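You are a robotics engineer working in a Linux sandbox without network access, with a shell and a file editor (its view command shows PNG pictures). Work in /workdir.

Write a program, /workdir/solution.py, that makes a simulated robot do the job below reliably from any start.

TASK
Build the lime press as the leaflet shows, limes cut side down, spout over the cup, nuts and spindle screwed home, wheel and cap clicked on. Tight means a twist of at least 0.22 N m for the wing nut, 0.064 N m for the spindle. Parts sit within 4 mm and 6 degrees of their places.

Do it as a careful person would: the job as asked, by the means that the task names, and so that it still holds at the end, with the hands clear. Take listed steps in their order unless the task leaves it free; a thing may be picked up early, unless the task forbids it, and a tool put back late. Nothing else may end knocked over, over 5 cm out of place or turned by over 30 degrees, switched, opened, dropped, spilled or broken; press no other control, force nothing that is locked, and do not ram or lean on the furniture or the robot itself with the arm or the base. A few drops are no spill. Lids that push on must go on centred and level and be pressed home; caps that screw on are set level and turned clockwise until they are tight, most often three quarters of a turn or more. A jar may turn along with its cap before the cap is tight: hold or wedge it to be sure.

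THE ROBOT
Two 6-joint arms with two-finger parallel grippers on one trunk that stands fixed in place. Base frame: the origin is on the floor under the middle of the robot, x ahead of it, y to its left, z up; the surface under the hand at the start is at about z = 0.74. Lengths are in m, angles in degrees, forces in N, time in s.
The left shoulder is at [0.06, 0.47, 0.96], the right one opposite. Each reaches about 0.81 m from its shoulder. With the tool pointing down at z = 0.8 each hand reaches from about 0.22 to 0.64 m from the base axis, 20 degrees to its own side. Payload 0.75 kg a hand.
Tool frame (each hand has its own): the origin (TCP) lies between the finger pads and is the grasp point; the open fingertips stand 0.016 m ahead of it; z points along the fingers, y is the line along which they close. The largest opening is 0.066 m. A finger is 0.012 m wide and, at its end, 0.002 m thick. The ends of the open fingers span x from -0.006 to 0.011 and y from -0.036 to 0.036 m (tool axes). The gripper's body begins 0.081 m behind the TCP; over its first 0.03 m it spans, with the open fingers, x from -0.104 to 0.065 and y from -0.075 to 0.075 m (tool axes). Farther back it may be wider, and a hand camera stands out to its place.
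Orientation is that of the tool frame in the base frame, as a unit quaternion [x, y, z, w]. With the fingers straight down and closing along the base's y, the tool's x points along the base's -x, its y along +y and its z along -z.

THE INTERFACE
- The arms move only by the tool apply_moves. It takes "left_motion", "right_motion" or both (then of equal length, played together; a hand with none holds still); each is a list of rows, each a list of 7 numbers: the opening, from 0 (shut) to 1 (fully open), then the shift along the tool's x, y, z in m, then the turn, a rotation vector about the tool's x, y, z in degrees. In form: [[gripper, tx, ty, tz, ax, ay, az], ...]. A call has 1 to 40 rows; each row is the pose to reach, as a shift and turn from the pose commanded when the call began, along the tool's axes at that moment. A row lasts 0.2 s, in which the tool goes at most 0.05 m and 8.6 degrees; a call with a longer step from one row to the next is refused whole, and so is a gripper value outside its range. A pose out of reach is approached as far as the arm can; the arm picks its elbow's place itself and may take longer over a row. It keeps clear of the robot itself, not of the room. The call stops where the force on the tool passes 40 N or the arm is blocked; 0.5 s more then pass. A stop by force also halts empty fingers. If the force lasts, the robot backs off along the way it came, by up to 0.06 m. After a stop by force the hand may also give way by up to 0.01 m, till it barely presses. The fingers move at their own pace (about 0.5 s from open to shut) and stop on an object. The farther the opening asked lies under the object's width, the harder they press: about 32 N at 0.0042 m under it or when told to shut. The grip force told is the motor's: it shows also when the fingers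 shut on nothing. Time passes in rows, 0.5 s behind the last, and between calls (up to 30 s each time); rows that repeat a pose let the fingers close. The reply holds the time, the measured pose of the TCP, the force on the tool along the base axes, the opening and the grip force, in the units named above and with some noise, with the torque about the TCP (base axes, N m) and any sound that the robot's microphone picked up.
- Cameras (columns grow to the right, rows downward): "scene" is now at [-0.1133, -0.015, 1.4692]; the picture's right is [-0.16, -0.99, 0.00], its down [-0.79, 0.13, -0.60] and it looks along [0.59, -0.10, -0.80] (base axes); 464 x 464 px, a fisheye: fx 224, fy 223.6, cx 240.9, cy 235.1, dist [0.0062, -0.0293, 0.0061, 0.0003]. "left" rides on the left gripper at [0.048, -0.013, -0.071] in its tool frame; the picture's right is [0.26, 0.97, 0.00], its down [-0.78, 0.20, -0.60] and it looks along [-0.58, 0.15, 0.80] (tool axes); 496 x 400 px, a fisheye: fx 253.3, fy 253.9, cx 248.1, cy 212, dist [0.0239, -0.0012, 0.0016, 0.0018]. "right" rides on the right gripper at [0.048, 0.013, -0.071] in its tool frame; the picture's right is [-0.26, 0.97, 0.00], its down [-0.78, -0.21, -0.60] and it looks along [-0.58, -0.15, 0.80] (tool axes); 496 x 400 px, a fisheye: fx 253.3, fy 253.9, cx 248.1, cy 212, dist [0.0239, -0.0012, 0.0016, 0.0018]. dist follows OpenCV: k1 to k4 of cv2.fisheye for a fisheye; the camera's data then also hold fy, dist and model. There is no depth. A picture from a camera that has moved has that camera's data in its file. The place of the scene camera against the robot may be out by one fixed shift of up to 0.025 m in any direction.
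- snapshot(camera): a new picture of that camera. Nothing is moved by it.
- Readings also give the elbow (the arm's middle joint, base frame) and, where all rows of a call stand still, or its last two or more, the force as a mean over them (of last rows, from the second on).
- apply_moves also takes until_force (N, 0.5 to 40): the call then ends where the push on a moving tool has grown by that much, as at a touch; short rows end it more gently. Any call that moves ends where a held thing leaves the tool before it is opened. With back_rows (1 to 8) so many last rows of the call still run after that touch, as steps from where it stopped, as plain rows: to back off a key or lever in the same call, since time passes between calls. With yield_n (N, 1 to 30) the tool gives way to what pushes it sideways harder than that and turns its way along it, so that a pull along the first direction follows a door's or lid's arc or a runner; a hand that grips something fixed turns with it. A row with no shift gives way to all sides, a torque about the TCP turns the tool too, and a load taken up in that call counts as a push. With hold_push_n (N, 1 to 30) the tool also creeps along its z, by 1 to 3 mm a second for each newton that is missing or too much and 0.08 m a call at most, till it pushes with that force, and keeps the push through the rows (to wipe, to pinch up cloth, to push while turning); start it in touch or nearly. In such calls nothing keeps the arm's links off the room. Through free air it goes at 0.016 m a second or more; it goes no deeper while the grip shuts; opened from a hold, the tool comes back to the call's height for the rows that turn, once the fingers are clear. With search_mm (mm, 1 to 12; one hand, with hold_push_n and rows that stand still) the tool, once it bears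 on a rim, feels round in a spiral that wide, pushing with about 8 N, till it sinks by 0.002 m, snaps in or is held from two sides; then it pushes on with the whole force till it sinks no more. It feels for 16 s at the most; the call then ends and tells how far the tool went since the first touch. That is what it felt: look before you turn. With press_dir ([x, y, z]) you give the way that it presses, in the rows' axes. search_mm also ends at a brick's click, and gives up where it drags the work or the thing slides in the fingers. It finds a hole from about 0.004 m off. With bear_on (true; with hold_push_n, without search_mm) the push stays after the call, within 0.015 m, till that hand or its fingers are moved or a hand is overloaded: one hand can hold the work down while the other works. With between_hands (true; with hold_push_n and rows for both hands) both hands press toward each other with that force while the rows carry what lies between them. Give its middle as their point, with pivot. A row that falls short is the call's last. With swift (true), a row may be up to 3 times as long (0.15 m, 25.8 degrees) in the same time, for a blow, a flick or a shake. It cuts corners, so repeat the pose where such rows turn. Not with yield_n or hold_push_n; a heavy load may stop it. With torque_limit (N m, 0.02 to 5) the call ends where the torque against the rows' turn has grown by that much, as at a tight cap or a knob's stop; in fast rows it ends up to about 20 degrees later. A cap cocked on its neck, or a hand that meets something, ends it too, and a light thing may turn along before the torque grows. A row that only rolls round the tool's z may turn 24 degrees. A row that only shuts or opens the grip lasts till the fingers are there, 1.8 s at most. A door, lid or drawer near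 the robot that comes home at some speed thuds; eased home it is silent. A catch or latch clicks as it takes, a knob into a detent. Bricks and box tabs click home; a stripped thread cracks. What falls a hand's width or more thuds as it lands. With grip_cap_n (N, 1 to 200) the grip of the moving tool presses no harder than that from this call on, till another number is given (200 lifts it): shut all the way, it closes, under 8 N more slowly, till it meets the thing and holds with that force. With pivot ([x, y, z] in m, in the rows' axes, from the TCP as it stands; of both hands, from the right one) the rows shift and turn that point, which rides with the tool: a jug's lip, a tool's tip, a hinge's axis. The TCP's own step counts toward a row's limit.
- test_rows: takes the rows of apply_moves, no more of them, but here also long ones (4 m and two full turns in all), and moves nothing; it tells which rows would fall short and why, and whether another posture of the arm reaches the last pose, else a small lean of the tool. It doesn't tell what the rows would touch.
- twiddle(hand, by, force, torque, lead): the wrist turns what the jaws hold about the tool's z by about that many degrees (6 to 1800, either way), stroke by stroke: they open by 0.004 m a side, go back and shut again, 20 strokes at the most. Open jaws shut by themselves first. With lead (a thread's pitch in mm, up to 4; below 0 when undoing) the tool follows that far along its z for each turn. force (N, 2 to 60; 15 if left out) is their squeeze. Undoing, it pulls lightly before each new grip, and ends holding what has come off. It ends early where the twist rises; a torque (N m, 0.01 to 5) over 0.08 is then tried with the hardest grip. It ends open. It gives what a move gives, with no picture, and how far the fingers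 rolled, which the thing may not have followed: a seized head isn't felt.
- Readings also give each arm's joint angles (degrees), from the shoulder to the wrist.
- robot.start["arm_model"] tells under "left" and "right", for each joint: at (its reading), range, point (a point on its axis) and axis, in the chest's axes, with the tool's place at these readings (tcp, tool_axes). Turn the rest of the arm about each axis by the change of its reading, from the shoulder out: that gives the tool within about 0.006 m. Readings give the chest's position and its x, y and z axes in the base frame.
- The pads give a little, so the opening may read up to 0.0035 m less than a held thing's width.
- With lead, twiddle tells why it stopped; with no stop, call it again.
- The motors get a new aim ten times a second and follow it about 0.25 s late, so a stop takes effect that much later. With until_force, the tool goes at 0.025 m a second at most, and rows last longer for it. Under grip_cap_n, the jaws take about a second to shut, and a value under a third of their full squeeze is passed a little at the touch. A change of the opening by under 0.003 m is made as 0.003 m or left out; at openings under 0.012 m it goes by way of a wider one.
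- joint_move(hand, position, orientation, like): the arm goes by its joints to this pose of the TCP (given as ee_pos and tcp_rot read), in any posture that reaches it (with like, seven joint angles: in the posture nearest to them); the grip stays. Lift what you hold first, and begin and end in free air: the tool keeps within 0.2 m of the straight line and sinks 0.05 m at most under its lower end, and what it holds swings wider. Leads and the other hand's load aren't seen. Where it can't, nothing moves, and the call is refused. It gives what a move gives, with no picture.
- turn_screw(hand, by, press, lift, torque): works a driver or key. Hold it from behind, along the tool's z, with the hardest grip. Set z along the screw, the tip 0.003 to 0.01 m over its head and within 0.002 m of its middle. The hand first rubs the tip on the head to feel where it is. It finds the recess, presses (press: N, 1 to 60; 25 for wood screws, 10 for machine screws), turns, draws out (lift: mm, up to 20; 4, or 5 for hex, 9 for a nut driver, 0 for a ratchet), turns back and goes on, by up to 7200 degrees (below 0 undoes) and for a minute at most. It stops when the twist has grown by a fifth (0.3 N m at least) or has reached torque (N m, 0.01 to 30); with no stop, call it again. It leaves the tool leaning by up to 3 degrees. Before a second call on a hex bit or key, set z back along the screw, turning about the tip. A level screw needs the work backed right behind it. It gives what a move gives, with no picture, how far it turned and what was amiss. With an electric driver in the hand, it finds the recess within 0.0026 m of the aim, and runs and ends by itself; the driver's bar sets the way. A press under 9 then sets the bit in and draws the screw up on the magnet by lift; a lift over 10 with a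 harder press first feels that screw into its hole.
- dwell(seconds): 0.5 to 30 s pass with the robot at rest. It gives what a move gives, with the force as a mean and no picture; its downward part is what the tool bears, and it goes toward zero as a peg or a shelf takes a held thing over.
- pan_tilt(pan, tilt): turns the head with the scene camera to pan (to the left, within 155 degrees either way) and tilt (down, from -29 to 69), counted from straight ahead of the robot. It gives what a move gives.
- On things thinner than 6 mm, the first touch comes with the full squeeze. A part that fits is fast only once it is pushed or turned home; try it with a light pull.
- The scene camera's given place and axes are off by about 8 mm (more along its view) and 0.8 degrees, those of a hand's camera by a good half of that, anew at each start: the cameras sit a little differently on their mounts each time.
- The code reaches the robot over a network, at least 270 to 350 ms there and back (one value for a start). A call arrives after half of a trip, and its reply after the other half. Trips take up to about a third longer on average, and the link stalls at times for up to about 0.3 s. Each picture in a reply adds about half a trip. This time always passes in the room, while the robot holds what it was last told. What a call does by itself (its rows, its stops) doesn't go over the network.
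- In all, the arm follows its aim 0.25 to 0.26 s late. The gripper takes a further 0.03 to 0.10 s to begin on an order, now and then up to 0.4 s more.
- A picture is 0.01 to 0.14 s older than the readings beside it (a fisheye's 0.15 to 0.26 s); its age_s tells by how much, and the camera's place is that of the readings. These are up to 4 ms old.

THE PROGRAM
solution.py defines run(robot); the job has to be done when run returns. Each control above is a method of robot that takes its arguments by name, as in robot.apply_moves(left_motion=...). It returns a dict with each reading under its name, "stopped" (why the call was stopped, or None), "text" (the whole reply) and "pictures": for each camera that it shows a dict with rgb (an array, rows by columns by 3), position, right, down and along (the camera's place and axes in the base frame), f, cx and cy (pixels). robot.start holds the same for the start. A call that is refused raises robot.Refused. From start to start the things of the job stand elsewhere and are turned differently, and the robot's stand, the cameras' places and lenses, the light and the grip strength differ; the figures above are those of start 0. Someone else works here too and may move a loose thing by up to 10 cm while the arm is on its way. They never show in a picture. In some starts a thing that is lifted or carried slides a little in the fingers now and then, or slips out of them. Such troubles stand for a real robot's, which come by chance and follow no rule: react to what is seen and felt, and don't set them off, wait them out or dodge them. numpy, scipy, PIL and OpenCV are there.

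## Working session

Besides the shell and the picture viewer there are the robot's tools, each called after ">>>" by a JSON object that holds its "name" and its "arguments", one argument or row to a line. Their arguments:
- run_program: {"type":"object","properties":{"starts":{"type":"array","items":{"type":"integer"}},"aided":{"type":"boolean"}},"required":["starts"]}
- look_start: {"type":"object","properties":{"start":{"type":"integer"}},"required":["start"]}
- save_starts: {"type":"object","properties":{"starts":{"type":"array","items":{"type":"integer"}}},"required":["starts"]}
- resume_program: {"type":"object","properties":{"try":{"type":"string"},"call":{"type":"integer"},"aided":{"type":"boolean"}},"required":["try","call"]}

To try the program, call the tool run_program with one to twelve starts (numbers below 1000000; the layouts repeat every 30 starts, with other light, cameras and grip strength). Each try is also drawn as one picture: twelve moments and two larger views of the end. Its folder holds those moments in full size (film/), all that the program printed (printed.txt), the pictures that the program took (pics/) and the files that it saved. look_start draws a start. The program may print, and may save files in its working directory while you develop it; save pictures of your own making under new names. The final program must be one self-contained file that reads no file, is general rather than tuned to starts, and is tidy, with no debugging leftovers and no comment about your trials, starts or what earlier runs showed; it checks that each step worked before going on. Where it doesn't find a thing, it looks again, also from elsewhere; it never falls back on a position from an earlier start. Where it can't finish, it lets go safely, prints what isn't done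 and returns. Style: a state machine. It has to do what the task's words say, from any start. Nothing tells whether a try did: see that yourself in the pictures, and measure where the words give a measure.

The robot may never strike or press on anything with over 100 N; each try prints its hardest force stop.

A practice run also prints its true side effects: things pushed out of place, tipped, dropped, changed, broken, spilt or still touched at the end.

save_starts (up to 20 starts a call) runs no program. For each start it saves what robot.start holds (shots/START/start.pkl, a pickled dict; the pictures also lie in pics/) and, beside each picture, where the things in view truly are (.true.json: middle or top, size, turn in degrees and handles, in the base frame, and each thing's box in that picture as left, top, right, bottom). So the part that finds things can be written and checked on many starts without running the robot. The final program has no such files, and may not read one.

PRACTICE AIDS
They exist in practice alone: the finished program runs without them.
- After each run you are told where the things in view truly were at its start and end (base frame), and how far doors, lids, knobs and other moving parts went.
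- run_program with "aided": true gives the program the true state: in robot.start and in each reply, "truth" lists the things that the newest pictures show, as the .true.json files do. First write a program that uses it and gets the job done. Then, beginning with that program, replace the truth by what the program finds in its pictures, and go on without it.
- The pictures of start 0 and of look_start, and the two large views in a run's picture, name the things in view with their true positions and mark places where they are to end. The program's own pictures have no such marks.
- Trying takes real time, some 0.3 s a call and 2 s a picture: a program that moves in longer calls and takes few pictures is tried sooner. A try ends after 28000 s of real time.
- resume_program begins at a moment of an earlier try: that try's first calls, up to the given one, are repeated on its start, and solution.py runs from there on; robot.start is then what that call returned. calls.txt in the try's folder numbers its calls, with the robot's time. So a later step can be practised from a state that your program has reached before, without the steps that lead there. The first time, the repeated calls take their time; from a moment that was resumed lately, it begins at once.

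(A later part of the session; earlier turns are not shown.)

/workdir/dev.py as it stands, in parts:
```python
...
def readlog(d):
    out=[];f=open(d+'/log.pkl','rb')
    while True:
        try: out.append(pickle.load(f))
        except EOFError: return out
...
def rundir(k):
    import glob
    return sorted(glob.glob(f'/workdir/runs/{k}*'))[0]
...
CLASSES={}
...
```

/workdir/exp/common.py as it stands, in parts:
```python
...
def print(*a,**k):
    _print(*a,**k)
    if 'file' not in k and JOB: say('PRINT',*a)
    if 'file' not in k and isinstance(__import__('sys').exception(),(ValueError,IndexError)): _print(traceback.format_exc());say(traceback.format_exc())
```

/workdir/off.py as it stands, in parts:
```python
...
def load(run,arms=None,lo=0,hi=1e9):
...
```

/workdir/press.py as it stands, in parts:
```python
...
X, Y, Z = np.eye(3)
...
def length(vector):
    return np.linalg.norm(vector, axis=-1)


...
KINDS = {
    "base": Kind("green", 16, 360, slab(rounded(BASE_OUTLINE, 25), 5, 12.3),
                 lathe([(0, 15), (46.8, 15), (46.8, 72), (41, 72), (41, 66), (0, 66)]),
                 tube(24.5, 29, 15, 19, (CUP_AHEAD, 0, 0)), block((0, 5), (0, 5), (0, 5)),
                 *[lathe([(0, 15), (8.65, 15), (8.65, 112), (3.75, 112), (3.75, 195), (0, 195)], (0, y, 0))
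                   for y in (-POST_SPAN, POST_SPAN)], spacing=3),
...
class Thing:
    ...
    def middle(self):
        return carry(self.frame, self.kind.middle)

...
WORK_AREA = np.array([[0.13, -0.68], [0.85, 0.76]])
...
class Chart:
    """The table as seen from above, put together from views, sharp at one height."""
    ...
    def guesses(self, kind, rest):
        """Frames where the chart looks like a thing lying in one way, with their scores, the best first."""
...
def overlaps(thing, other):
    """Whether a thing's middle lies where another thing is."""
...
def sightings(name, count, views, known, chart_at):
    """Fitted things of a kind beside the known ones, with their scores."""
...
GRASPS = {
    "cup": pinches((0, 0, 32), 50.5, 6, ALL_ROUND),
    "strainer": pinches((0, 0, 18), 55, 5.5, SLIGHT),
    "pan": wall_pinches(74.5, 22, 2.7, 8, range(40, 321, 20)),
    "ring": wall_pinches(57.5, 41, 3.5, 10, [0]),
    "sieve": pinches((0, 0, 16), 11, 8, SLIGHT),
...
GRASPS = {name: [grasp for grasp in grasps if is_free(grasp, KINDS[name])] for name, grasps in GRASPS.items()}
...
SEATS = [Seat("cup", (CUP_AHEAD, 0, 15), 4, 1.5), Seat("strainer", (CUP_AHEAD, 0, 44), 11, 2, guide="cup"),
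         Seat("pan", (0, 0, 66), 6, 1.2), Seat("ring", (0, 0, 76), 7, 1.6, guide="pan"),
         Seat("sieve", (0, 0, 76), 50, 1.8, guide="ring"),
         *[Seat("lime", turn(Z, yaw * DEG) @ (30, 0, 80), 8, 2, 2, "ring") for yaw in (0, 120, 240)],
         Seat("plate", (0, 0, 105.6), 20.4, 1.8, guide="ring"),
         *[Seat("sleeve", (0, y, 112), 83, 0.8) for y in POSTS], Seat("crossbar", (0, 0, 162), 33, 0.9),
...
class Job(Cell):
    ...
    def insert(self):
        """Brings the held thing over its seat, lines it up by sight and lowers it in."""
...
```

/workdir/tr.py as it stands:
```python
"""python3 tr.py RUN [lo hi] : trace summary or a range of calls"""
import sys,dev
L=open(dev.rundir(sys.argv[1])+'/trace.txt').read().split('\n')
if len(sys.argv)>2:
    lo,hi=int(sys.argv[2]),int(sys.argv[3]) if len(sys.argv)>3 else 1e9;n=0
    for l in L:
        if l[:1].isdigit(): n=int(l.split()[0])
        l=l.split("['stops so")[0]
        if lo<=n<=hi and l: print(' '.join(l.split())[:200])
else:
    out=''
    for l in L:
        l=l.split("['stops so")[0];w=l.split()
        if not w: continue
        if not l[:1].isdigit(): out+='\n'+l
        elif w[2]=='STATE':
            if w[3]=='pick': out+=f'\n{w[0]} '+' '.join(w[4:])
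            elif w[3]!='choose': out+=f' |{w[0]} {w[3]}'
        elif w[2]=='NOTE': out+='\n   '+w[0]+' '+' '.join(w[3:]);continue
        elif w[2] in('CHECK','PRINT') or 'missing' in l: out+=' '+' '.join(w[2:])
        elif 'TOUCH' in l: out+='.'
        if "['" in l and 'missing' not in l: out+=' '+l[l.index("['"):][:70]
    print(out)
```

View /workdir/tmp/a.png

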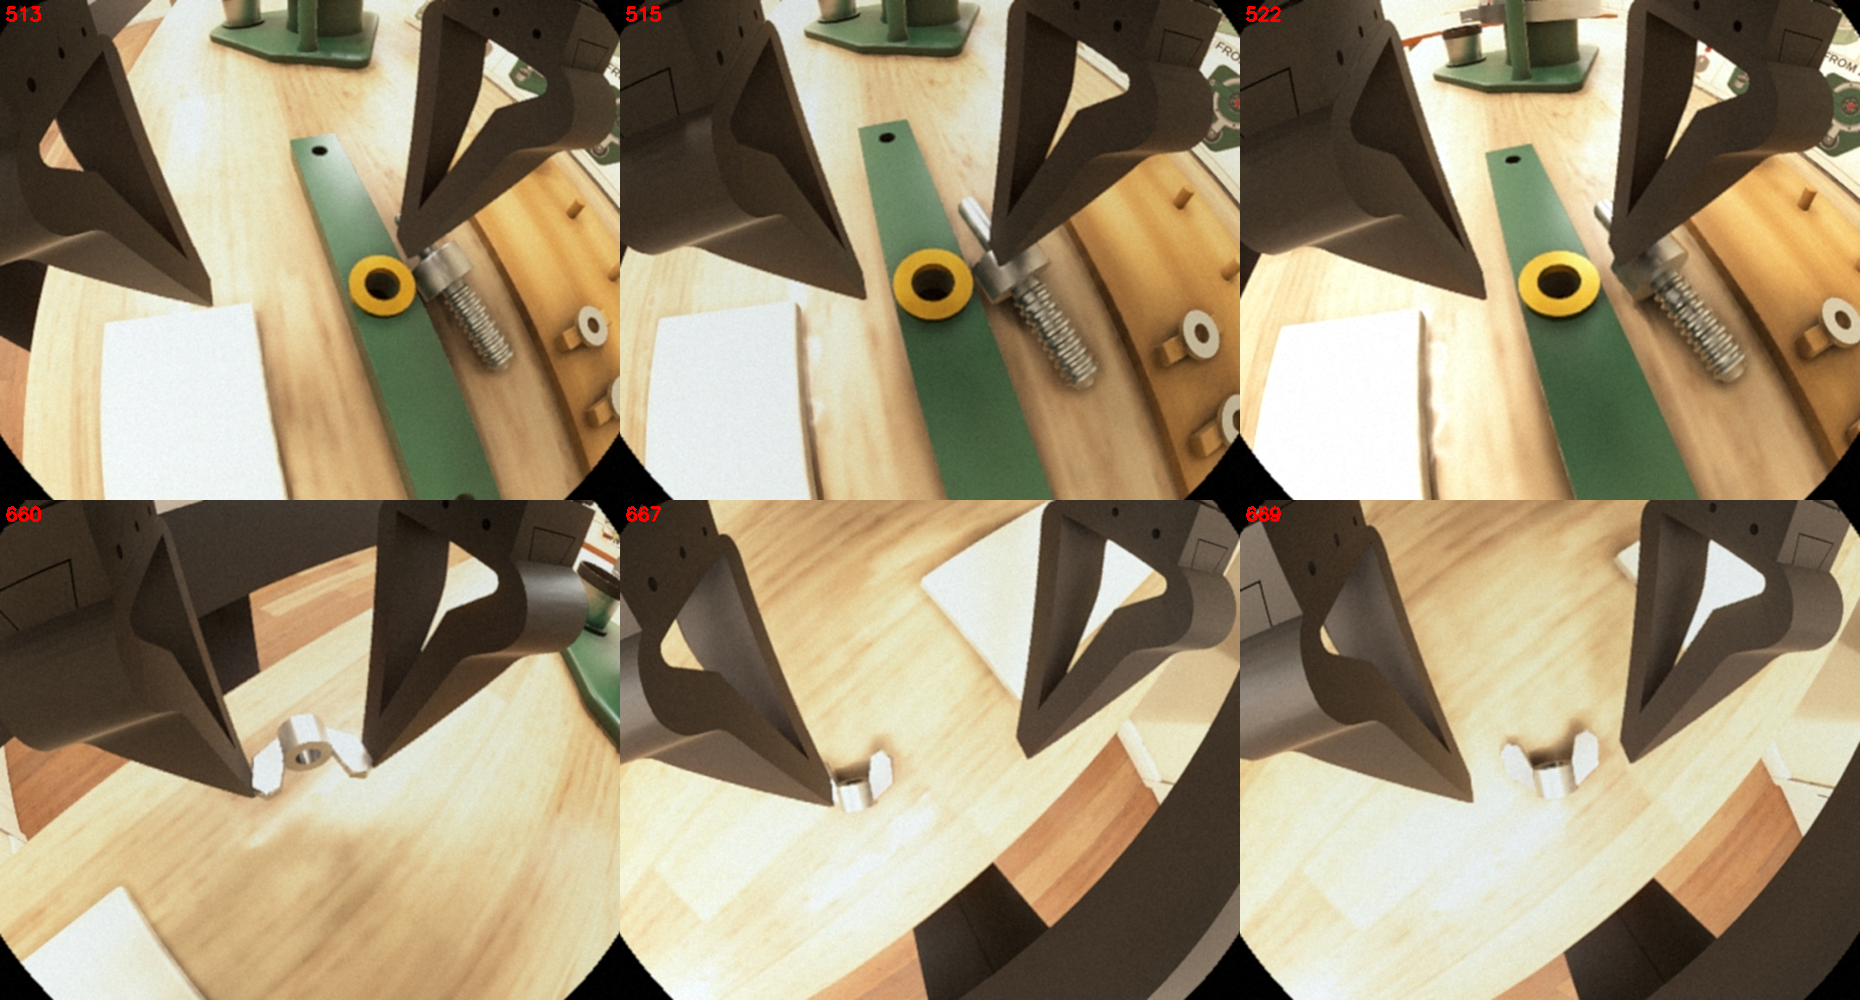

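```bash
cd /workdir && cat src/50_find.py src/40_fit.py; cat det.py; cat off.py | head -50
```

```text
# ---------------------------------------------------------------- finding things

CELL = 1.5 * MM
WORK_AREA = np.array([[0.13, -0.68], [0.85, 0.76]])
SURE, DOUBTFUL = 0.28, 0.2
SEARCH_ORDER = [("base",), ("leaflet", "rack", "board"),
                ("pan", "ring", "plate", "sieve", "crossbar", "lime", "wheel", "strainer", "cup", "cap", "sleeve"),
                ("washer", "spindle", "nut")]


def free_sight(view, tall):
    """From 0 to 1, how far each pixel is from the fingers and from the given tall things."""
    mask = view.clear_mask.copy()
    for thing in tall:
        cover = np.zeros_like(mask)
        columns, rows = np.clip(view.pixels(thing.points), 0, np.array(mask.shape[::-1]) - 1).astype(int).T
        cover[rows, columns] = 1
        cover = cv2.dilate(cover, np.ones((9, 9), np.uint8))
        mask[cv2.erode(cover, np.ones((5, 5), np.uint8)) > 0] = 0
    return np.minimum(cv2.distanceTransform(mask, cv2.DIST_L2, 3) / 10, 1) ** 2 + 1e-5 * view.clear_mask


class Chart:
    """The table as seen from above, put together from views, sharp at one height."""

    def __init__(self, views, level, area, tall):
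        self.low, self.level = area[0], level
        xs, ys = (np.arange(low, high, CELL) for low, high in area.T)
        grid = np.stack(np.broadcast_arrays(xs[:, None], ys, TABLE + level), -1)
        coarse = cv2.resize(grid, None, fx=0.25, fy=0.25)
        total, most = np.full((*grid.shape[:2], 4), 1e-20, np.float32), 0
        for view in views:
            sight = view.eye - coarse
            weight = unit(sight)[..., 2] ** 10 / (length(sight) / 0.3) ** 6
            fine = cv2.resize(np.dstack([view.pixels(coarse), weight]).astype(np.float32), grid.shape[1::-1])
            most = most + fine[..., 2] * view.sample(view.clear_mask * 255, fine[..., :2])
            weight = fine[..., 2] * view.sample(free_sight(view, tall).astype(np.float32), fine[..., :2])
            total += view.sample(cv2.cvtColor(view.rgb, cv2.COLOR_RGB2RGBA), fine[..., :2]) * weight[..., None]
        self.image = total[..., :3] / total[..., 3:] * 255
        self.tints = tints(self.image, 61)
        xx, xy, yy = cv2.split(edge_tensor(self.image))
        strength = np.hypot(xx - yy, 2 * xy) ** 0.5 + 1e-9
        self.edges = np.dstack([yy - xx, 2 * xy]) / (strength * (strength + 0.03))[..., None]
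        blind = cv2.dilate((total[..., 3] < 1e-3 * most).astype(np.uint8), np.ones((3, 3), np.uint8)) > 0
        self.edges[blind] = 0
        clutter = cv2.GaussianBlur(length(self.edges), (0, 0), 3) - length(cv2.GaussianBlur(self.edges, (0, 0), 3))
        self.tints["steel"] = 0.3 * self.tints["steel"] * ~blind + above(clutter, 0.22, 0.3)

    def stencil(self, kind, axes, cell):
        """What edges and colour to expect of a thing with these axes, around its middle."""
        frame = kind.resting(axes, np.zeros(2), 0)
        eye = carry(inverse(frame), 20 * Z)
        points, steps = kind.outline(eye)
        heights = np.abs(carry(frame, points)[:, 2] - self.level)
        kept = heights < heights.min() + 12 * MM
        kept[kept] = ~kind.hides(eye, points[kept])
        points, steps = carry(frame, points[kept]), steps[kept] @ axes.T
        body = carry(frame, kind.points)
        half = int(np.abs(body[:, :2]).max() / cell) + 5
        stencil = np.zeros((2 * half + 1, 2 * half + 1, 3), np.float32)
        doubled, share = 2 * bearing(steps), length(steps[:, :2]) / length(steps[:, :2]).sum()
        np.add.at(stencil, tuple(np.round(points[:, :2] / cell).astype(int).T + half),
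                  np.column_stack([-np.cos(doubled), -np.sin(doubled), 0 * share]) * share[:, None])
        inside = np.zeros(stencil.shape[:2], np.uint8)
        inside[tuple(np.round(body[:, :2] / cell).astype(int).T + half)] = 1
        inside = cv2.morphologyEx(inside, cv2.MORPH_CLOSE, np.ones((3, 3), np.uint8))
        border = cv2.dilate(inside, np.ones((7, 7), np.uint8)) - inside
        stencil[..., 2] = 0.5 * (inside / inside.sum() - 0.8 * border / border.sum())
        return stencil

    def guesses(self, kind, rest):
        """Frames where the chart looks like a thing lying in one way, with their scores, the best first."""
        shrink = 3 if kind.radius > 0.12 else 2 if kind.radius > 0.04 else 1
        cell = CELL * shrink
        layers = cv2.GaussianBlur(np.dstack([self.edges, self.tints[kind.colour]]), (0, 0), 0.8 * shrink)
        layers = layers[::shrink, ::shrink].copy()
        sweep = kind.sweep if rest[2, 2] > 0.99 else 2 * np.pi
        yaws = np.linspace(-sweep / 2, sweep / 2, int(sweep * kind.radius / cell / 3) + 1, endpoint=False)
        best, best_yaw = np.full(layers.shape[:2], -1, np.float32), np.zeros(layers.shape[:2])
        for yaw in yaws:
            stencil = self.stencil(kind, turn(Z, yaw) @ rest, cell)
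            padded = cv2.copyMakeBorder(layers, *[len(stencil) // 2] * 4, cv2.BORDER_CONSTANT)
            score = cv2.matchTemplate(padded, stencil, cv2.TM_CCORR)
            best_yaw[score > best] = yaw
            best = np.maximum(best, score)
        peaks = np.argwhere((best == cv2.dilate(best, np.ones((11, 11), np.uint8))) & (best > 0.08))
        return [(best[i, j], kind.resting(turn(Z, best_yaw[i, j]) @ rest, self.low + np.array([i, j]) * cell))
                for i, j in peaks]


def best_views(views, thing, others, count=4):
    """The views that show a thing best: near, and with little of it hidden."""
    points = thing.points[::len(thing.kind.points) // 40 + 1]
    worth = np.array([view.shows(view.pixels(points)).mean() / length(view.eye - thing.middle) ** 2 for view in views])
    for index in np.argsort(-worth)[:2 * count]:
        worth[index] *= 1 - hidden_by(others, views[index].eye, points).mean()
        worth[index] *= 1e3
    return [views[index] for index in np.argsort(-worth)[:count] if worth[index] > 0.1 * worth.max()]


def colour_agreement(thing, views, others):
    """The share of a thing's visible surface that has its colour."""
    stride = len(thing.kind.points) // 150 + 1
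    points, normals = thing.points[::stride], thing.kind.normals[::stride] @ thing.frame[:3, :3].T
    found = [0.0]
    for view in views:
        seen = points[((unit(view.eye - points) * normals).sum(1) > 0.3) & view.shows(view.pixels(points))]
        seen = seen[~hidden_by([thing, *others], view.eye, seen)]
        if len(seen):
            found += list(view.sample(view.tints[thing.kind.colour], view.pixels(seen)[None])[0])
    return float(np.mean(found))


def overlaps(thing, other):
    """Whether a thing's middle lies where another thing is."""
    if other.name in ("rack", "board") and thing.kind.small:
        return False
    if thing.name == "leaflet":
        return thing.middle[0] < other.middle[0] and other.name == "base"
    gap = length((other.points - thing.middle)[:, :2]).min()
    return gap < 6 * MM or length(thing.middle[:2] - other.middle[:2]) < min(0.7 * other.kind.radius, 0.05)


def aim_spout(pan, views):
    """Turns a fitted pan about its axis to where the pictures show its spout."""
    spout, frames = Shape(*SPOUT), [pan.frame @ pose(axes=turn(Z, yaw * DEG)) for yaw in range(0, 360, 3)]
    probes = [Probe(spout, frame, views, (), 80) for frame in frames]
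    scores = [probe.strength(np.arange(-1.5, 2)).max(1).sum() / (len(probe.slope) + 30) if probe.scans else 0
              for probe in probes]
    pan.frame = frames[np.argmax(scores)]


def judge(thing, views, others, spread=None):
    """Fits a thing to the views that show it best and tells how well its edges and colour agree."""
    near = [other for other in others if other is not thing
            and (other.name == "base" or length(other.middle - thing.middle) < 0.2)]
    good = best_views(views, thing, near)
    if spread is None:
        spread = freedom(6, 8, 14, 14) if thing.kind.small else freedom(8, 2, 1, 4)
    thing.frame, score = fit_pose(thing.kind, thing.frame, good, spread, near)
    return score * min(1.0, (0.3 if thing.kind.small else 0.7) + 4 * colour_agreement(thing, good, near))


def explore(thing, views, others):
    """Tries a small thing in every way that it may lie at its place, keeps the best and gives its score."""
    near = [other for other in others if other is not thing and length(other.middle - thing.middle) < 0.15]
    good, kind, options = best_views(views, thing, near, 3), thing.kind, []
    for rest in kind.rests:
        sweep = kind.sweep if rest[2, 2] > 0.99 else 2 * np.pi
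        for yaw in np.arange(0, sweep + DEG, 20 * DEG):
            frame = kind.resting(turn(Z, yaw) @ rest, thing.middle, support_under(thing, others))
            probe = Probe(kind, frame, good, near, 70)
            if len(probe.slope) > 12:
                step, merit = probe.best_move(freedom(0.45 * kind.radius / MM, 5, 10, 11), 3000)
                options.append((merit, Thing(thing.name, probe.moved(step))))
    rivals = [thing] + [option for _, option in sorted(options, key=lambda pair: -pair[0])[:4]]
    scores = [judge(rival, views, [other for other in others if other is not thing]) for rival in rivals]
    thing.frame = rivals[np.argmax(scores)].frame
    return max(scores)


def sightings(name, count, views, known, chart_at):
    """Fitted things of a kind beside the known ones, with their scores."""
    kind, found = KINDS[name], []
    for rest in kind.rests:
        levels = [kind.level] if rest[2, 2] > 0.99 else [8 * MM, 18 * MM]
        guesses, tried = [guess for level in levels for guess in chart_at(level).guesses(kind, rest)], []
        for _, frame in sorted(guesses, key=lambda guess: -guess[0]):
            thing = Thing(name, frame)
            if any(length(thing.middle - spot) < 9 * MM for spot in tried) or any(overlaps(thing, o) for o in known):
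                continue
            tried.append(thing.middle)
            thing.frame = shifted(frame, Z * (support_under(thing, known) - TABLE))
            thing.score = judge(thing, views, known)
            found.append(thing)
            if len(tried) >= count + (2 if kind.radius > 0.1 else 5):
                break
    found.sort(key=lambda thing: -thing.score)
    if len(kind.rests) > 1:
        for thing in found[:count + 5]:
            sure = [other for other in found if other.score > SURE]
            if len(assign([name] * count, sure, known)) < count and not any(overlaps(thing, other) for other in sure):
                thing.score = explore(thing, views, known)
    return found


def assign(names, seen, known):
    """Shares the spots where something is seen out among the names, so that the scores add up highest."""
    spots = []
    for thing in sorted(seen, key=lambda thing: -thing.score):
        rivals = [spot[thing.name] for spot in spots if thing.name in spot]
        if thing.score > DOUBTFUL and not any(overlaps(thing, other) for other in known + rivals):
            spot = next((spot for spot in spots if length(thing.middle[:2] - spot["middle"]) < 0.6 * min(thing.kind.radius, spot["radius"])), None)
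            if spot is None:
                spots.append(spot := {"middle": thing.middle[:2], "radius": thing.kind.radius})
            spot.setdefault(thing.name, thing)
    table = np.array([[spot[name].score if name in spot else 0 for spot in spots] for name in names])
    rows, columns = linear_sum_assignment(table.reshape(len(names), len(spots)), maximize=True)
    return [spots[column][names[row]] for row, column in zip(rows, columns) if table[row, column] > 0]


def find(names, views, known, area):
    """The things, one for each of the names if it is seen, that the views show beside the known ones."""
    found, charts = [], {}
    for group in SEARCH_ORDER:
        there = known + found
        masked = [thing for thing in there if thing.name not in ("rack", "board")]

        def chart_at(level):
            if (level, len(masked)) not in charts:
                charts[level, len(masked)] = Chart(views, level, area, masked)
            return charts[level, len(masked)]

        seen = [thing for name in group if name in names
                for thing in sightings(name, names.count(name), views, there, chart_at)]
        for thing in assign([name for name in names if name in group], seen, there):
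            if thing.name == "pan":
                aim_spout(thing, best_views(views, thing, there))
                judge(thing, views, there)
            found.append(thing)
    return found


def support_under(thing, known):
    """The height of the table, or of the fixture, under a thing's middle."""
    heights = [TABLE]
    for other in known:
        if other.name in ("rack", "board") and thing.kind.small:
            points = other.points
            heights += list(np.minimum(points[length((points - thing.middle)[:, :2]) < 4 * MM, 2], TABLE + 16 * MM))
    return max(heights)


def table_edge(views):
    """The x of the table's front edge, where the bright wood begins."""
    chart = Chart(views, 0, np.array([[0.1, -0.3], [0.4, 0.4]]), [])
    tone = np.log(chart.image[..., 1] + 20)
    bright = np.median(tone[-30:], 0)
    rise = np.median((tone[8:] - tone[:-8]) * (tone[8:] > bright - 0.3), 1)
    return 0.1 + CELL * (np.convolve(rise, np.ones(5), "same").argmax() + 4)


# ---------------------------------------------------------------- fitting shapes to pictures

def hidden_by(things, eye, points):
    hidden = np.zeros(len(points), bool)
    for thing in things:
        back = inverse(thing.frame)
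        hidden |= thing.kind.hides(carry(back, eye), carry(back, points))
    return hidden


def seen_edges(shape, frame, view, blockers=(), most=260):
    """Where a placed shape's edges show: their points, pixels and normals in the picture."""
    eye = carry(inverse(frame), view.eye)
    local, steps = shape.outline(eye)
    points = carry(frame, local)
    pixels = view.pixels(points)
    along = view.pixels(carry(frame, local + 0.1 * steps)) - pixels
    run = np.cumsum(10 * length(along) * view.shows(pixels))
    kept = np.diff(np.floor(run / max(1.5, run.max(initial=0) / most / 1.3)), prepend=0) > 0
    kept[kept] = ~shape.hides(eye, local[kept])
    kept[kept] = ~hidden_by([*blockers, *view.load], view.eye, points[kept])
    return points[kept], pixels[kept], unit(along[kept])[:, ::-1] * [-1, 1]


class Probe:
    """The edges that views should show of a placed shape, and how they shift with a small move of it."""

    def __init__(self, shape, frame, views, blockers, most=260):
        self.frame, self.pivot, self.scans, slopes = frame, carry(frame, shape.middle), [], [np.zeros((0, 6))]
        for view in views:
            points, pixels, normals = seen_edges(shape, frame, view, blockers, most)
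            if len(points):
                shift = ((view.pixels(points + 1e-4 * np.eye(3)[:, None]) - pixels) * normals).sum(-1).T / 1e-4
                slopes.append(np.hstack([shift, np.cross(points - self.pivot, shift)]))
                self.scans.append((view, pixels, normals))
        self.slope = np.concatenate(slopes)

    def strength(self, offsets):
        return np.concatenate([view.edge_strength(pixels, normals, offsets) for view, pixels, normals in self.scans])

    def moved(self, step):
        return pose(self.pivot) @ twist(step) @ pose(-self.pivot) @ self.frame

    def best_move(self, spread, tries=1200):
        """Of many random moves within a spread (6 x n), the one that puts the most edges on edges, and its merit."""
        draws = np.random.default_rng(0).uniform(-1, 1, (spread.shape[1], tries))
        draws[:, 0] = 0
        shifts = (self.slope @ spread).astype(np.float32) @ draws.astype(np.float32)
        reach = float(np.clip(np.percentile(np.abs(shifts[:, :50]).max(1), 90), 2, 60))
        strength = self.strength(np.linspace(-reach, reach, 2 * int(reach) + 21)).astype(np.float32)
        count = strength.shape[1]
        strength = cv2.GaussianBlur(strength, (0, 1), count / 30) - cv2.GaussianBlur(strength, (0, 1), count / 8)
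        index = np.clip((shifts / reach + 1) * (count - 1) / 2 + 0.5, 0, count - 1).astype(np.int32)
        merit = np.take_along_axis(strength, index, 1).sum(0) / (len(index) + 15)
        return spread @ draws[:, merit.argmax()], merit.max()

    def refined(self, spread, gone):
        """The move onto the nearest edges and their agreement with it; gone is the move made so far."""
        offsets = np.arange(-3, 3.01, 0.2)
        strength = self.strength(offsets)
        peaks = np.where((strength >= np.roll(strength, 1, 1)) & (strength > np.roll(strength, -1, 1)), strength, 0)
        peaks[:, [0, -1]] = 0
        slope, x = self.slope @ spread, np.zeros(spread.shape[1])
        made = np.linalg.lstsq(spread, gone, rcond=None)[0]
        for window in (1.5, 1.2, 1.0, 0.8, 0.7, 0.7):
            votes = peaks * np.exp(-0.5 * ((offsets - (slope @ x)[:, None]) / window) ** 2)
            weighted = slope.T * votes.max(1) ** 2
            doubt = 2 + 0.08 * (votes.max(1) ** 2).sum()
            x = np.linalg.solve(weighted @ slope + doubt * np.eye(len(x)),
                                weighted @ offsets[votes.argmax(1)] - doubt * made)
        return spread @ x, votes.max(1)


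def freedom(shift, lift, tilt, spin):
    """How far a thing may be from where it is thought: sideways and up in mm, tilted and spun in degrees."""
    return np.diag([shift * MM, shift * MM, lift * MM, tilt * DEG, tilt * DEG, spin * DEG])


def fit_pose(shape, frame, views, spread, blockers=(), search=(1, 0.4, 0.15)):
    """Moves a placed shape, within a spread, onto the views' edges; gives its frame and a score from 0 to 1."""
    gone, agreement = np.zeros(6), [0]
    for share in (*search, None, None):
        probe = Probe(shape, frame, views, blockers, 260 if share is None else 120)
        if len(probe.slope) < 12:
            return frame, 0.0
        if share is None:
            step, agreement = probe.refined(spread, gone)
        else:
            step, _ = probe.best_move(spread * share)
        frame, gone = probe.moved(step), gone + step
    return frame, float(np.sum(agreement) / (len(agreement) + 15))
import off,press as P,numpy as np,sys,time,pickle
NAMES={'screw press base':'base','juice cup':'cup','pip strainer':'strainer','juice pan':'pan','slotted press ring':'ring','brass sieve':'sieve','lime half':'lime','press plate':'plate','brass sleeve':'sleeve','wing nut':'nut','hand wheel':'wheel','end cap':'cap'}
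def truth(k): return sorted([(NAMES.get(t['name'],t['name']),np.array(t['centre']),t) for t in off.things(k)],key=lambda x:x[0]!='base')
ALL=[n for n in P.KINDS for _ in range(P.COUNTS.get(n,1))]
def mid(t): return P.carry(t.frame,(t.kind.corners.min(0)+t.kind.corners.max(0))/2)
def things(k):
    out=[]
    for n,f,s in pickle.load(open(f'/workdir/tmp/det{k}.pkl','rb'))[0]: out.append(P.Thing(n,f));out[-1].score=s
    return out
if __name__=='__main__':
  for k in eval(sys.argv[1]):
    a,V=off.calibrated(off.survey_run(k));T=truth(k);t0=time.time();area=P.WORK_AREA.copy();area[0,0]=P.table_edge(V)-0.03
    known=P.find(ALL,V,[],area)
    T=[(nn,c+mid(known[0])-T[0][1],t) for nn,c,t in T]
    miss=[(nn,round(min([P.length(c-mid(th))*1e3 for th in known if th.name==nn]+[999]))) for nn,c,_ in T]
    print(k,f'{time.time()-t0:.0f}s','wrong',[m for m in miss if m[1]>12],'missing',[n for n in set(ALL) if ALL.count(n)>sum(t.name==n for t in known)],'weak',[(t.name,round(t.score,2)) for t in known if t.score<0.28],flush=True)
    pickle.dump(([(t.name,t.frame,t.score) for t in known],area[0,0]+0.03),open(f'tmp/det{k}.pkl','wb'))
"""offline replay helpers"""
import sys,pickle,glob,json,cv2,numpy as np
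sys.path.insert(0,'/workdir')
import press as P
from dev import readlog,rundir,snaps
np.set_printoptions(precision=3,suppress=True,linewidth=170)
class Fake:
    def __init__(s,run):
        s.dir=rundir(run);s.log=readlog(s.dir);s.start=s.log[0][3]
        for c,p in s.start['pictures'].items(): p['rgb']=cv2.imread(f'{s.dir}/pics/000_{c}.png')[...,::-1]
def load(run,arms=None,lo=0,hi=1e9):
    f=None if arms else Fake(run)
    arms=arms or [P.Arm(f,'left'),P.Arm(f,'right')];views=[]
    for s in snaps(run):
        if not lo<=s['n']<=hi: continue
        pic=dict(s['c']);pic['rgb']=cv2.imread(s['file'])[...,::-1]
        if s['cam']=='scene': v=P.View(pic)
        else:
            a=arms[s['cam']=='right'];a.take_reading(s['r']);v=P.View(pic,a)
        v.n=s['n'];views.append(v)
    return arms,views
def truth(start):
    out=[]
    for t in json.load(open(f'/workdir/shots/{start%30}/pics/000_scene.true.json')) if 0 else []: pass
    return out
import os
def calibrated(run,extra=None,hi=40):
    """arms and views of a survey run, calibration cached"""
    arms,views=load(run,hi=hi);f=f'/workdir/tmp/cal_{os.path.basename(rundir(run))}.pkl'
    if not os.path.exists(f):
        P.calibrate(arms,views);pickle.dump(([(a.offset,a.sag,a.mount) for a in arms],[v.frame for v in views]),open(f,'wb'))
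    c,fr=pickle.load(open(f,'rb'))
    for a,(o,s,m) in zip(arms,c): a.offset,a.sag,a.mount=o,s,m
    for v,k in zip(views,fr): v.locate();v.frame=k
    return arms,views
def rect(v,o,ex,ey,w,h,s):
    """picture laid on the plane through o (centre), ex to the right, ey up; w,h in mm; s px/mm"""
    gx=(np.arange(int(w*s))+.5)/s-w/2;gy=h/2-(np.arange(int(h*s))+.5)/s
    pts=np.array(o)+(gx[None,:,None]*np.array(ex)+gy[:,None,None]*np.array(ey))*1e-3
    return cv2.remap(np.ascontiguousarray(v.rgb[...,::-1]),v.pixels(pts).astype(np.float32),None,cv2.INTER_CUBIC)
def tile(ims,cols,out='/workdir/tmp/a.png'):
    H=max(i.shape[0] for i in ims);W=max(i.shape[1] for i in ims)
    ims=[np.pad(i,((0,H-i.shape[0]+2),(0,W-i.shape[1]+2),(0,0))) for i in ims];cols=min(cols,len(ims))
    while len(ims)%cols: ims.append(ims[0]*0)
    cv2.imwrite(out,np.vstack([np.hstack(ims[i:i+cols]) for i in range(0,len(ims),cols)]))
def label(im,t): cv2.putText(im,str(t),(4,16),0,0.5,(0,0,255),1,cv2.LINE_AA);return im
def things(start):
    seen={}
    for f in glob.glob(f'/workdir/shots/{start%30}/pics/*.true.json'):
        for t in json.load(open(f))['things']: seen[(t['name'],tuple(t['centre']))]=t
```

```bash
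cd /workdir && ls runs/031_start47/ck_* | sed 's/.*ck_//' | sort -n | head -20 | tr '\n' ' '; cat >> off.py <<'E'
def ck(run,n):
    """job dict of a checkpoint"""
    import dev
    dev.CLASSES.update(Arm=P.Arm,Thing=P.Thing,Transfer=P.Transfer,Grasp=P.Grasp,View=P.View)
    class Un(pickle.Unpickler):
        def persistent_load(s,p): return None if p=='robot' else P.SEATS[p[1]] if p[0]=='seat' else P.GRASPS[p[1]][p[2]]
    return Un(open(f'{rundir(run)}/ck_{n}.pkl','rb')).load()[1]
E
cat > tmp/sp.py <<'E'
import sys;sys.path.insert(0,'/workdir')
import off,press as P,numpy as np,time
J=off.ck('031',133);arms=J['arms'];known=J['things']
area=np.array([[J['area'][0,0]-.03,P.WORK_AREA[0,1]],P.WORK_AREA[1]])
sp=[t for t in off.ck('031',867)['things'] if t.name=='spindle'][0];print('later',sp.middle,sp.frame[:3,2])
for lo,hi in((0,38),(42,67),(104,129)):
    _,V=off.load('031',arms,lo,hi)
    masked=[t for t in known if t.name not in('rack','board')];ch={}
    def chart_at(l):
        if l not in ch: ch[l]=P.Chart(V,l,area,masked)
        return ch[l]
    k=P.KINDS['spindle']
    G=sorted([g for l in(.008,.018) for g in chart_at(l).guesses(k,k.rests[1])],key=lambda g:-g[0])
    print(lo,[(i,round(float(s),2),(P.Thing('spindle',f).middle*1e3).round().tolist()) for i,(s,f) in enumerate(G) if P.length(P.Thing('spindle',f).middle[:2]-[.425,-.165])<.03 or i<3])
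    F=P.sightings('spindle',1,V,known,chart_at)
    print([(round(t.score,2),(t.middle*1e3).round().tolist(),[o.name for o in known if P.overlaps(t,o)]) for t in F[:5]])
E
python3 tmp/sp.py
```

```text
38.pkl 42.pkl 67.pkl 72.pkl 78.pkl 82.pkl 83.pkl 87.pkl 91.pkl 99.pkl 104.pkl 129.pkl 133.pkl 150.pkl 159.pkl 168.pkl 172.pkl 181.pkl 191.pkl 195.pkl later [ 0.44  -0.178  0.754] [-0.062  0.994  0.087]
0 [(0, 0.52, [439.0, -173.0, 754.0]), (1, 0.46, [205.0, 202.0, 754.0]), (2, 0.46, [433.0, -173.0, 754.0])]
[(0.23, [207.0, -319.0, 741.0], []), (0.21, [209.0, 169.0, 744.0], []), (0.21, [209.0, 46.0, 755.0], []), (0.2, [198.0, 85.0, 755.0], []), (0.21, [208.0, 200.0, 742.0], [])]
42 [(0, 0.58, [436.0, -182.0, 754.0]), (1, 0.49, [436.0, -185.0, 754.0]), (2, 0.39, [544.0, 283.0, 754.0])]
[(0.18, [544.0, 282.0, 757.0], []), (0.19, [208.0, -138.0, 743.0], []), (0.18, [216.0, -450.0, 755.0], []), (0.22, [198.0, 415.0, 755.0], []), (0.21, [208.0, 359.0, 745.0], [])]
104 [(0, 0.49, [439.0, -179.0, 754.0]), (1, 0.48, [205.0, 367.0, 754.0]), (2, 0.48, [202.0, 394.0, 754.0]), (3, 0.45, [436.0, -176.0, 754.0])]
[(0.23, [204.0, 367.0, 782.0], []), (0.24, [218.0, 177.0, 756.0], []), (0.27, [197.0, 392.0, 748.0], []), (0.21, [205.0, -167.0, 782.0], []), (0.26, [196.0, -450.0, 751.0], [])]
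```

```bash
cd /workdir && ls runs/0{18,19,20,21,22}_start0 | grep -c trace; python3 tmp/lag1.py 020 2>&1 | tail -11; cat > tmp/lag3.py <<'E'
import sys;sys.path.insert(0,'/workdir')
import numpy as np,pickle,itertools
np.set_printoptions(precision=2,suppress=True,linewidth=200);D=np.pi/180
def old(l): return np.array([0,.35+.105*l[1],.12*l[2],.05,.12,0]),np.array([.15,.55+.02*l[1],.45,.2,.25,.15])
def new(l): return np.array([0,.1+.165*l[1],.135*l[2],l[3],.07+.7*l[4],0]),np.array([.12,.74,.37,.1,.19,.15])
data=[]
for run in('020','030','031'):
    S,Fr=pickle.load(open(f'/workdir/tmp/lag{run}.pkl','rb'))
    for h in('left','right'):
        seq=[]
        for s in S:
            if s['h']!=h or s['n'] not in Fr or s['F'][2]>8 or run=='031' and s['n']>(700 if h=='left' else 515): continue
            d=np.diff(s['aims'],axis=0)
            if np.abs(d[-1]).max()>1e-7: continue
            sg=np.array([np.sign(c[np.abs(c)>1e-7][-1]) if (np.abs(c)>1e-7).any() else 0 for c in d.T])
            ok=((s['m']-s['m0'])*sg>.12*D)|(len(d)>12)
            seq.append((s['load'],sg,(s['m']-s['aims'][-1])/D,ok,s['J'],len(d)))
        data.append(seq)
for name,model in(('old',old),('new',new)):
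  for a,b in((0,0),(.1,.02),(.15,.05),(.2,.1),(.3,.05),(.3,.15),(.4,.1)):
    E=[];X=[]
    for seq in data:
        L=np.zeros((2,6))
        for l,sg,lag,ok,J,n in seq:
            bi,w=model(l);miss=(lag-(bi+L[0]-sg*(w+L[1])))*ok
            if n<12: E.append(np.where(ok,miss,np.nan));X.append(J[:3]@miss*D*1e3)
            m=np.clip(miss,-.6,.6);L+=[a*m,-b*m*sg]
    print(name,a,b,np.sqrt(np.nanmean(np.array(E)**2,0))[:5],np.sqrt(np.mean(np.array(X)**2,0)))
E
python3 tmp/lag3.py
```

```text
5
020 left 0 23 bias,-width,load,speed [ 0.05 -0.11  0.    0.01] rms 0.16 load range 0.0 0.0
020 left 1 38 bias,-width,load,speed [ 1.02 -0.72  0.16 -0.05] rms 0.23 load range -3.6 1.8
020 left 2 38 bias,-width,load,speed [ 0.37 -0.39  0.41 -0.01] rms 0.34 load range -0.9 0.9
020 left 3 23 bias,-width,load,speed [-0.06 -0.08  0.88 -0.07] rms 0.14 load range -0.2 0.2
020 left 4 43 bias,-width,load,speed [ 0.04 -0.15 -0.56 -0.03] rms 0.28 load range -0.2 0.3
020 right 0 5 bias,-width,load,speed [ 0.01  0.23  0.   -0.23] rms 0.1 load range 0.0 0.0
020 right 1 8 bias,-width,load,speed [ 1.   -0.62  0.19  0.08] rms 0.11 load range -3.6 2.2
020 right 2 9 bias,-width,load,speed [ 0.3  -0.47 -0.03  0.09] rms 0.31 load range 0.1 0.9
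020 right 3 7 bias,-width,load,speed [-0.17  0.17  1.71 -0.11] rms 0.11 load range -0.2 0.2
020 right 4 9 bias,-width,load,speed [ 0.36  0.06  0.98 -0.08] rms 0.21 load range -0.2 0.3
old 0 0 [0.16 0.22 0.28 0.23 0.25] [0.91 0.95 1.68]
old 0.1 0.02 [0.14 0.21 0.26 0.22 0.23] [0.86 0.86 1.51]
old 0.15 0.05 [0.14 0.21 0.25 0.22 0.23] [0.87 0.88 1.56]
old 0.2 0.1 [0.15 0.22 0.26 0.22 0.24] [0.9  0.93 1.62]
old 0.3 0.05 [0.15 0.22 0.26 0.23 0.24] [0.88 0.92 1.61]
old 0.3 0.15 [0.16 0.22 0.27 0.23 0.25] [0.94 0.98 1.72]
old 0.4 0.1 [0.16 0.23 0.27 0.24 0.25] [0.92 0.97 1.72]
new 0 0 [0.15 0.19 0.26 0.19 0.23] [0.86 0.87 1.4 ]
new 0.1 0.02 [0.14 0.2  0.25 0.18 0.23] [0.86 0.85 1.49]
new 0.15 0.05 [0.14 0.21 0.25 0.18 0.23] [0.87 0.87 1.53]
new 0.2 0.1 [0.15 0.21 0.25 0.19 0.24] [0.89 0.91 1.57]
new 0.3 0.05 [0.15 0.21 0.26 0.19 0.24] [0.87 0.9  1.57]
new 0.3 0.15 [0.16 0.21 0.26 0.19 0.24] [0.92 0.95 1.63]
new 0.4 0.1 [0.16 0.22 0.26 0.2  0.25] [0.9  0.95 1.65]
```

```bash
cd /workdir && python3 - <<'E'
import dev,numpy as np
L=dev.readlog(dev.rundir('031'))
for n,name,kw,r in L:
    if r.get('stopped'): print(n,r['stopped'],'|',[l for l in r['text'].split('\n') if 'stop' in l][0][:260])
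    if name=='joint_move': print(n,r['clock'])
E
python3 tr.py 031 713 755 | cut -c1-130
```

```text
1 1.9
2 3.8
746 stopped in row 5 (left hand): the torque grew by the amount asked; the commanded pose is now the measured one | stopped in row 5 (left hand): the torque grew by the amount asked; the commanded pose is now the measured one
747 stopped in row 16 (left hand): the torque grew by the amount asked; the commanded pose is now the measured one | stopped in row 16 (left hand): the torque grew by the amount asked; the commanded pose is now the measured one
832 stopped in row 3 (left hand): the torque grew by the amount asked; the commanded pose is now the measured one | stopped in row 3 (left hand): the torque grew by the amount asked; the commanded pose is now the measured one
833 stopped in row 11 (left hand): the torque grew by the amount asked; the commanded pose is now the measured one | stopped in row 11 (left hand): the torque grew by the amount asked; the commanded pose is now the measured one
931 stopped in row 5 (left hand): the held thing left the tool; the commanded pose is now the measured one | stopped in row 5 (left hand): the held thing left the tool; the commanded pose is now the measured one
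966 stopped in row 17 (left hand): the torque grew by the amount asked; the commanded pose is now the measured one | stopped in row 17 (left hand): the torque grew by the amount asked; the commanded pose is now the measured one
967 stopped in row 5 (left hand): the torque grew by the amount asked; the commanded pose is now the measured one | stopped in row 5 (left hand): the torque grew by the amount asked; the commanded pose is now the measured one
713 1772s/1349 l 3 TOUCH [506. 274.4 943.8] err [ 0.2 -0.1 -2.8] [ 0.1 -0.2 -0.1] F [-4. 1.2 9.5] op14.8
713 1772s/1349 STATE screw left nut seat w17 lean0
714 1776s/1356 roll 180@14 q6 -90->89 z205.6 Mz0.05 Fz8.6 op14.6
715 1779s/1358 roll -180@23 q6 89->-90 z200.1 Mz-0.01 Fz2.1 op49.8
716 1779s/1359 fit base [716] 0.43 [-0. 0.1 0. ] [-0.1 -0. 0.1] 0.1s
716 1779s/1359 fit nut [716] 0.30 [0.1 0.4 0.4] [-1.7 -1.2 -1.7] 0.0s
717 1781s/1360 l 2 [505.7 274.6 946.1] err [ 0.2 0.4 -0.1] [-0.2 -0.2 -0.1] F [-7.8 2.1 -1. ] op49.8
718 1786s/1368 roll 183@14 q6 -93->89 z206.0 Mz0.10 Fz1.3 op14.6
719 1789s/1371 roll -180@23 q6 89->-89 z206.4 Mz-0.05 Fz0.5 op49.8
720 1793s/1378 roll 180@14 q6 -89->89 z205.9 Mz0.05 Fz3.3 op14.6
721 1796s/1380 roll -180@23 q6 89->-89 z205.7 Mz-0.01 Fz1.3 op49.8
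722 1800s/1387 roll 180@14 q6 -89->90 z205.0 Mz0.06 Fz0.2 op14.6
723 1803s/1389 roll -180@23 q6 90->-89 z203.9 Mz0.03 Fz0.3 op49.8
724 1803s/1390 fit base [724] 0.42 [0. 0.1 0.1] [-0. 0. -0.] 0.1s
724 1803s/1390 fit nut [724] 0.31 [0.1 0.8 0. ] [ 0.5 0.4 -3.4] 0.0s
725 1805s/1391 l 1 [505.6 274.3 944.8] err [ 0.6 -1.8 1.1] [ 0.1 -0. 0.2] F [11. -5.2 -0.9] op49.8
726 1810s/1399 roll 183@14 q6 -93->89 z203.0 Mz0.01 Fz-0.3 op14.6
727 1813s/1401 roll -180@23 q6 89->-90 z203.6 Mz-0.01 Fz-1.5 op49.8
728 1817s/1409 roll 180@14 q6 -90->89 z203.3 Mz0.03 Fz-1.0 op14.6
729 1820s/1412 roll -180@23 q6 89->-90 z203.8 Mz0.02 Fz-2.8 op49.8
730 1824s/1419 roll 180@14 q6 -90->89 z203.5 Mz0.03 Fz-0.2 op14.6
731 1827s/1422 roll -180@23 q6 89->-90 z203.9 Mz0.00 Fz0.2 op49.8
732 1827s/1423 fit base [732] 0.42 [-0.2 0.6 -0.2] [ 0.2 -0. -0.1] 0.1s
732 1827s/1423 fit nut [732] 0.38 [ 0.3 -0.7 1.5] [-0.4 0.1 6.2] 0.0s
733 1829s/1424 l 2 [506. 274.2 943.1] err [ 0.2 1.3 -0.9] [-0. 0. -0.2] F [ 4.6 -1.7 -2.8] op49.8
734 1833s/1431 roll 175@14 q6 -85->90 z204.0 Mz0.06 Fz-3.5 op14.8
735 1836s/1434 roll -180@23 q6 90->-90 z204.3 Mz0.04 Fz-2.2 op49.8
736 1841s/1442 roll 180@14 q6 -90->89 z203.9 Mz0.02 Fz-0.5 op14.6
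737 1844s/1444 roll -180@23 q6 89->-89 z204.3 Mz0.02 Fz-0.9 op49.8
738 1848s/1452 roll 180@14 q6 -89->89 z203.9 Mz0.07 Fz0.9 op14.6
739 1851s/1455 roll -180@23 q6 89->-89 z204.2 Mz0.06 Fz-2.1 op49.8
740 1851s/1456 fit base [740] 0.44 [0.4 0.4 0.3] [-0. -0.1 0.1] 0.1s
740 1851s/1456 fit nut [740] 0.27 [-0.2 0.4 0.4] [-0.1 0. -0.6] 0.0s
741 1853s/1458 l 1 [504.7 274.8 942.5] err [-0. 1.3 -2. ] [-0.2 0. -0.1] F [ 3.2 -1.4 -1.6] op49.8
742 1857s/1465 roll 181@14 q6 -91->89 z204.0 Mz0.06 Fz0.0 op14.6
743 1860s/1469 roll -180@23 q6 89->-90 z203.8 Mz0.00 Fz-1.4 op49.8
744 1864s/1477 roll 180@14 q6 -90->89 z203.4 Mz0.12 Fz-0.3 op14.6
745 1867s/1480 roll -180@23 q6 89->-90 z203.9 Mz-0.03 Fz0.5 op49.8
746 1870s/1484 roll 180@14 q6 -90->-68 z203.7 Mz-0.08 Fz0.9 op14.6 stopped in row 5 (left hand): the torque grew by the amount ask
747 1874s/1493 roll 28@2 q6 -68->-45 z203.6 Mz0.22 Fz1.2 op3.0 stopped in row 16 (left hand): the torque grew by the amount asked;
748 1876s/1495 l open 50.0 -> 50.0 sq0 moved [-0.4 -0.4 -0. ]
749 1878s/1496 l 5 [496.4 271.8 983.7] err [ 0.1 -0.2 5.2] [-0.1 0.2 0.7] F [-0.1 0.3 -5.3] op50.0
749 1878s/1496 STATE check left nut seat w17 lean0
750 1880s/1497 l open 66.0 -> 65.9 sq0 moved [ 0. 0.1 -2.2]
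752 1883s/1500 l 5 [487.8 300.5 985.7] err [-0.6 0.2 0.8] [-0.2 0.1 0.7] F [10.1 -3.5 1.4] op65.9
753 1883s/1501 fit base [751, 753] 0.43 [-0.9 1.3 0.1] [ 0.1 -0. -0. ] 0.1s
753 1883s/1501 fit nut [751, 753] 0.43 [-0.2 0.5 -0.7] [-0. 1.2 -1.8] 0.1s
753 1883s/1501 CHECK nut [-0.3 0.4 0.7] [ -1.1 0.6 -44.5] True
753 1883s/1501 STATE choose
753 1883s/1503 STATE pick right nut stage w39 lean50
754 1890s/1506 l 12 [ 300. 400. 1030.] err [-0.3 2.2 -1.1] [-0. -0.3 0.5] F [ 5. -1. 3.] op65.9
755 1896s/1508 r 24 [ 465.8 -327.9 794.1] err [2.1 0.1 0.7] [0.2 0.1 0.6] F [0.2 0.3 2.7] op65.9
```

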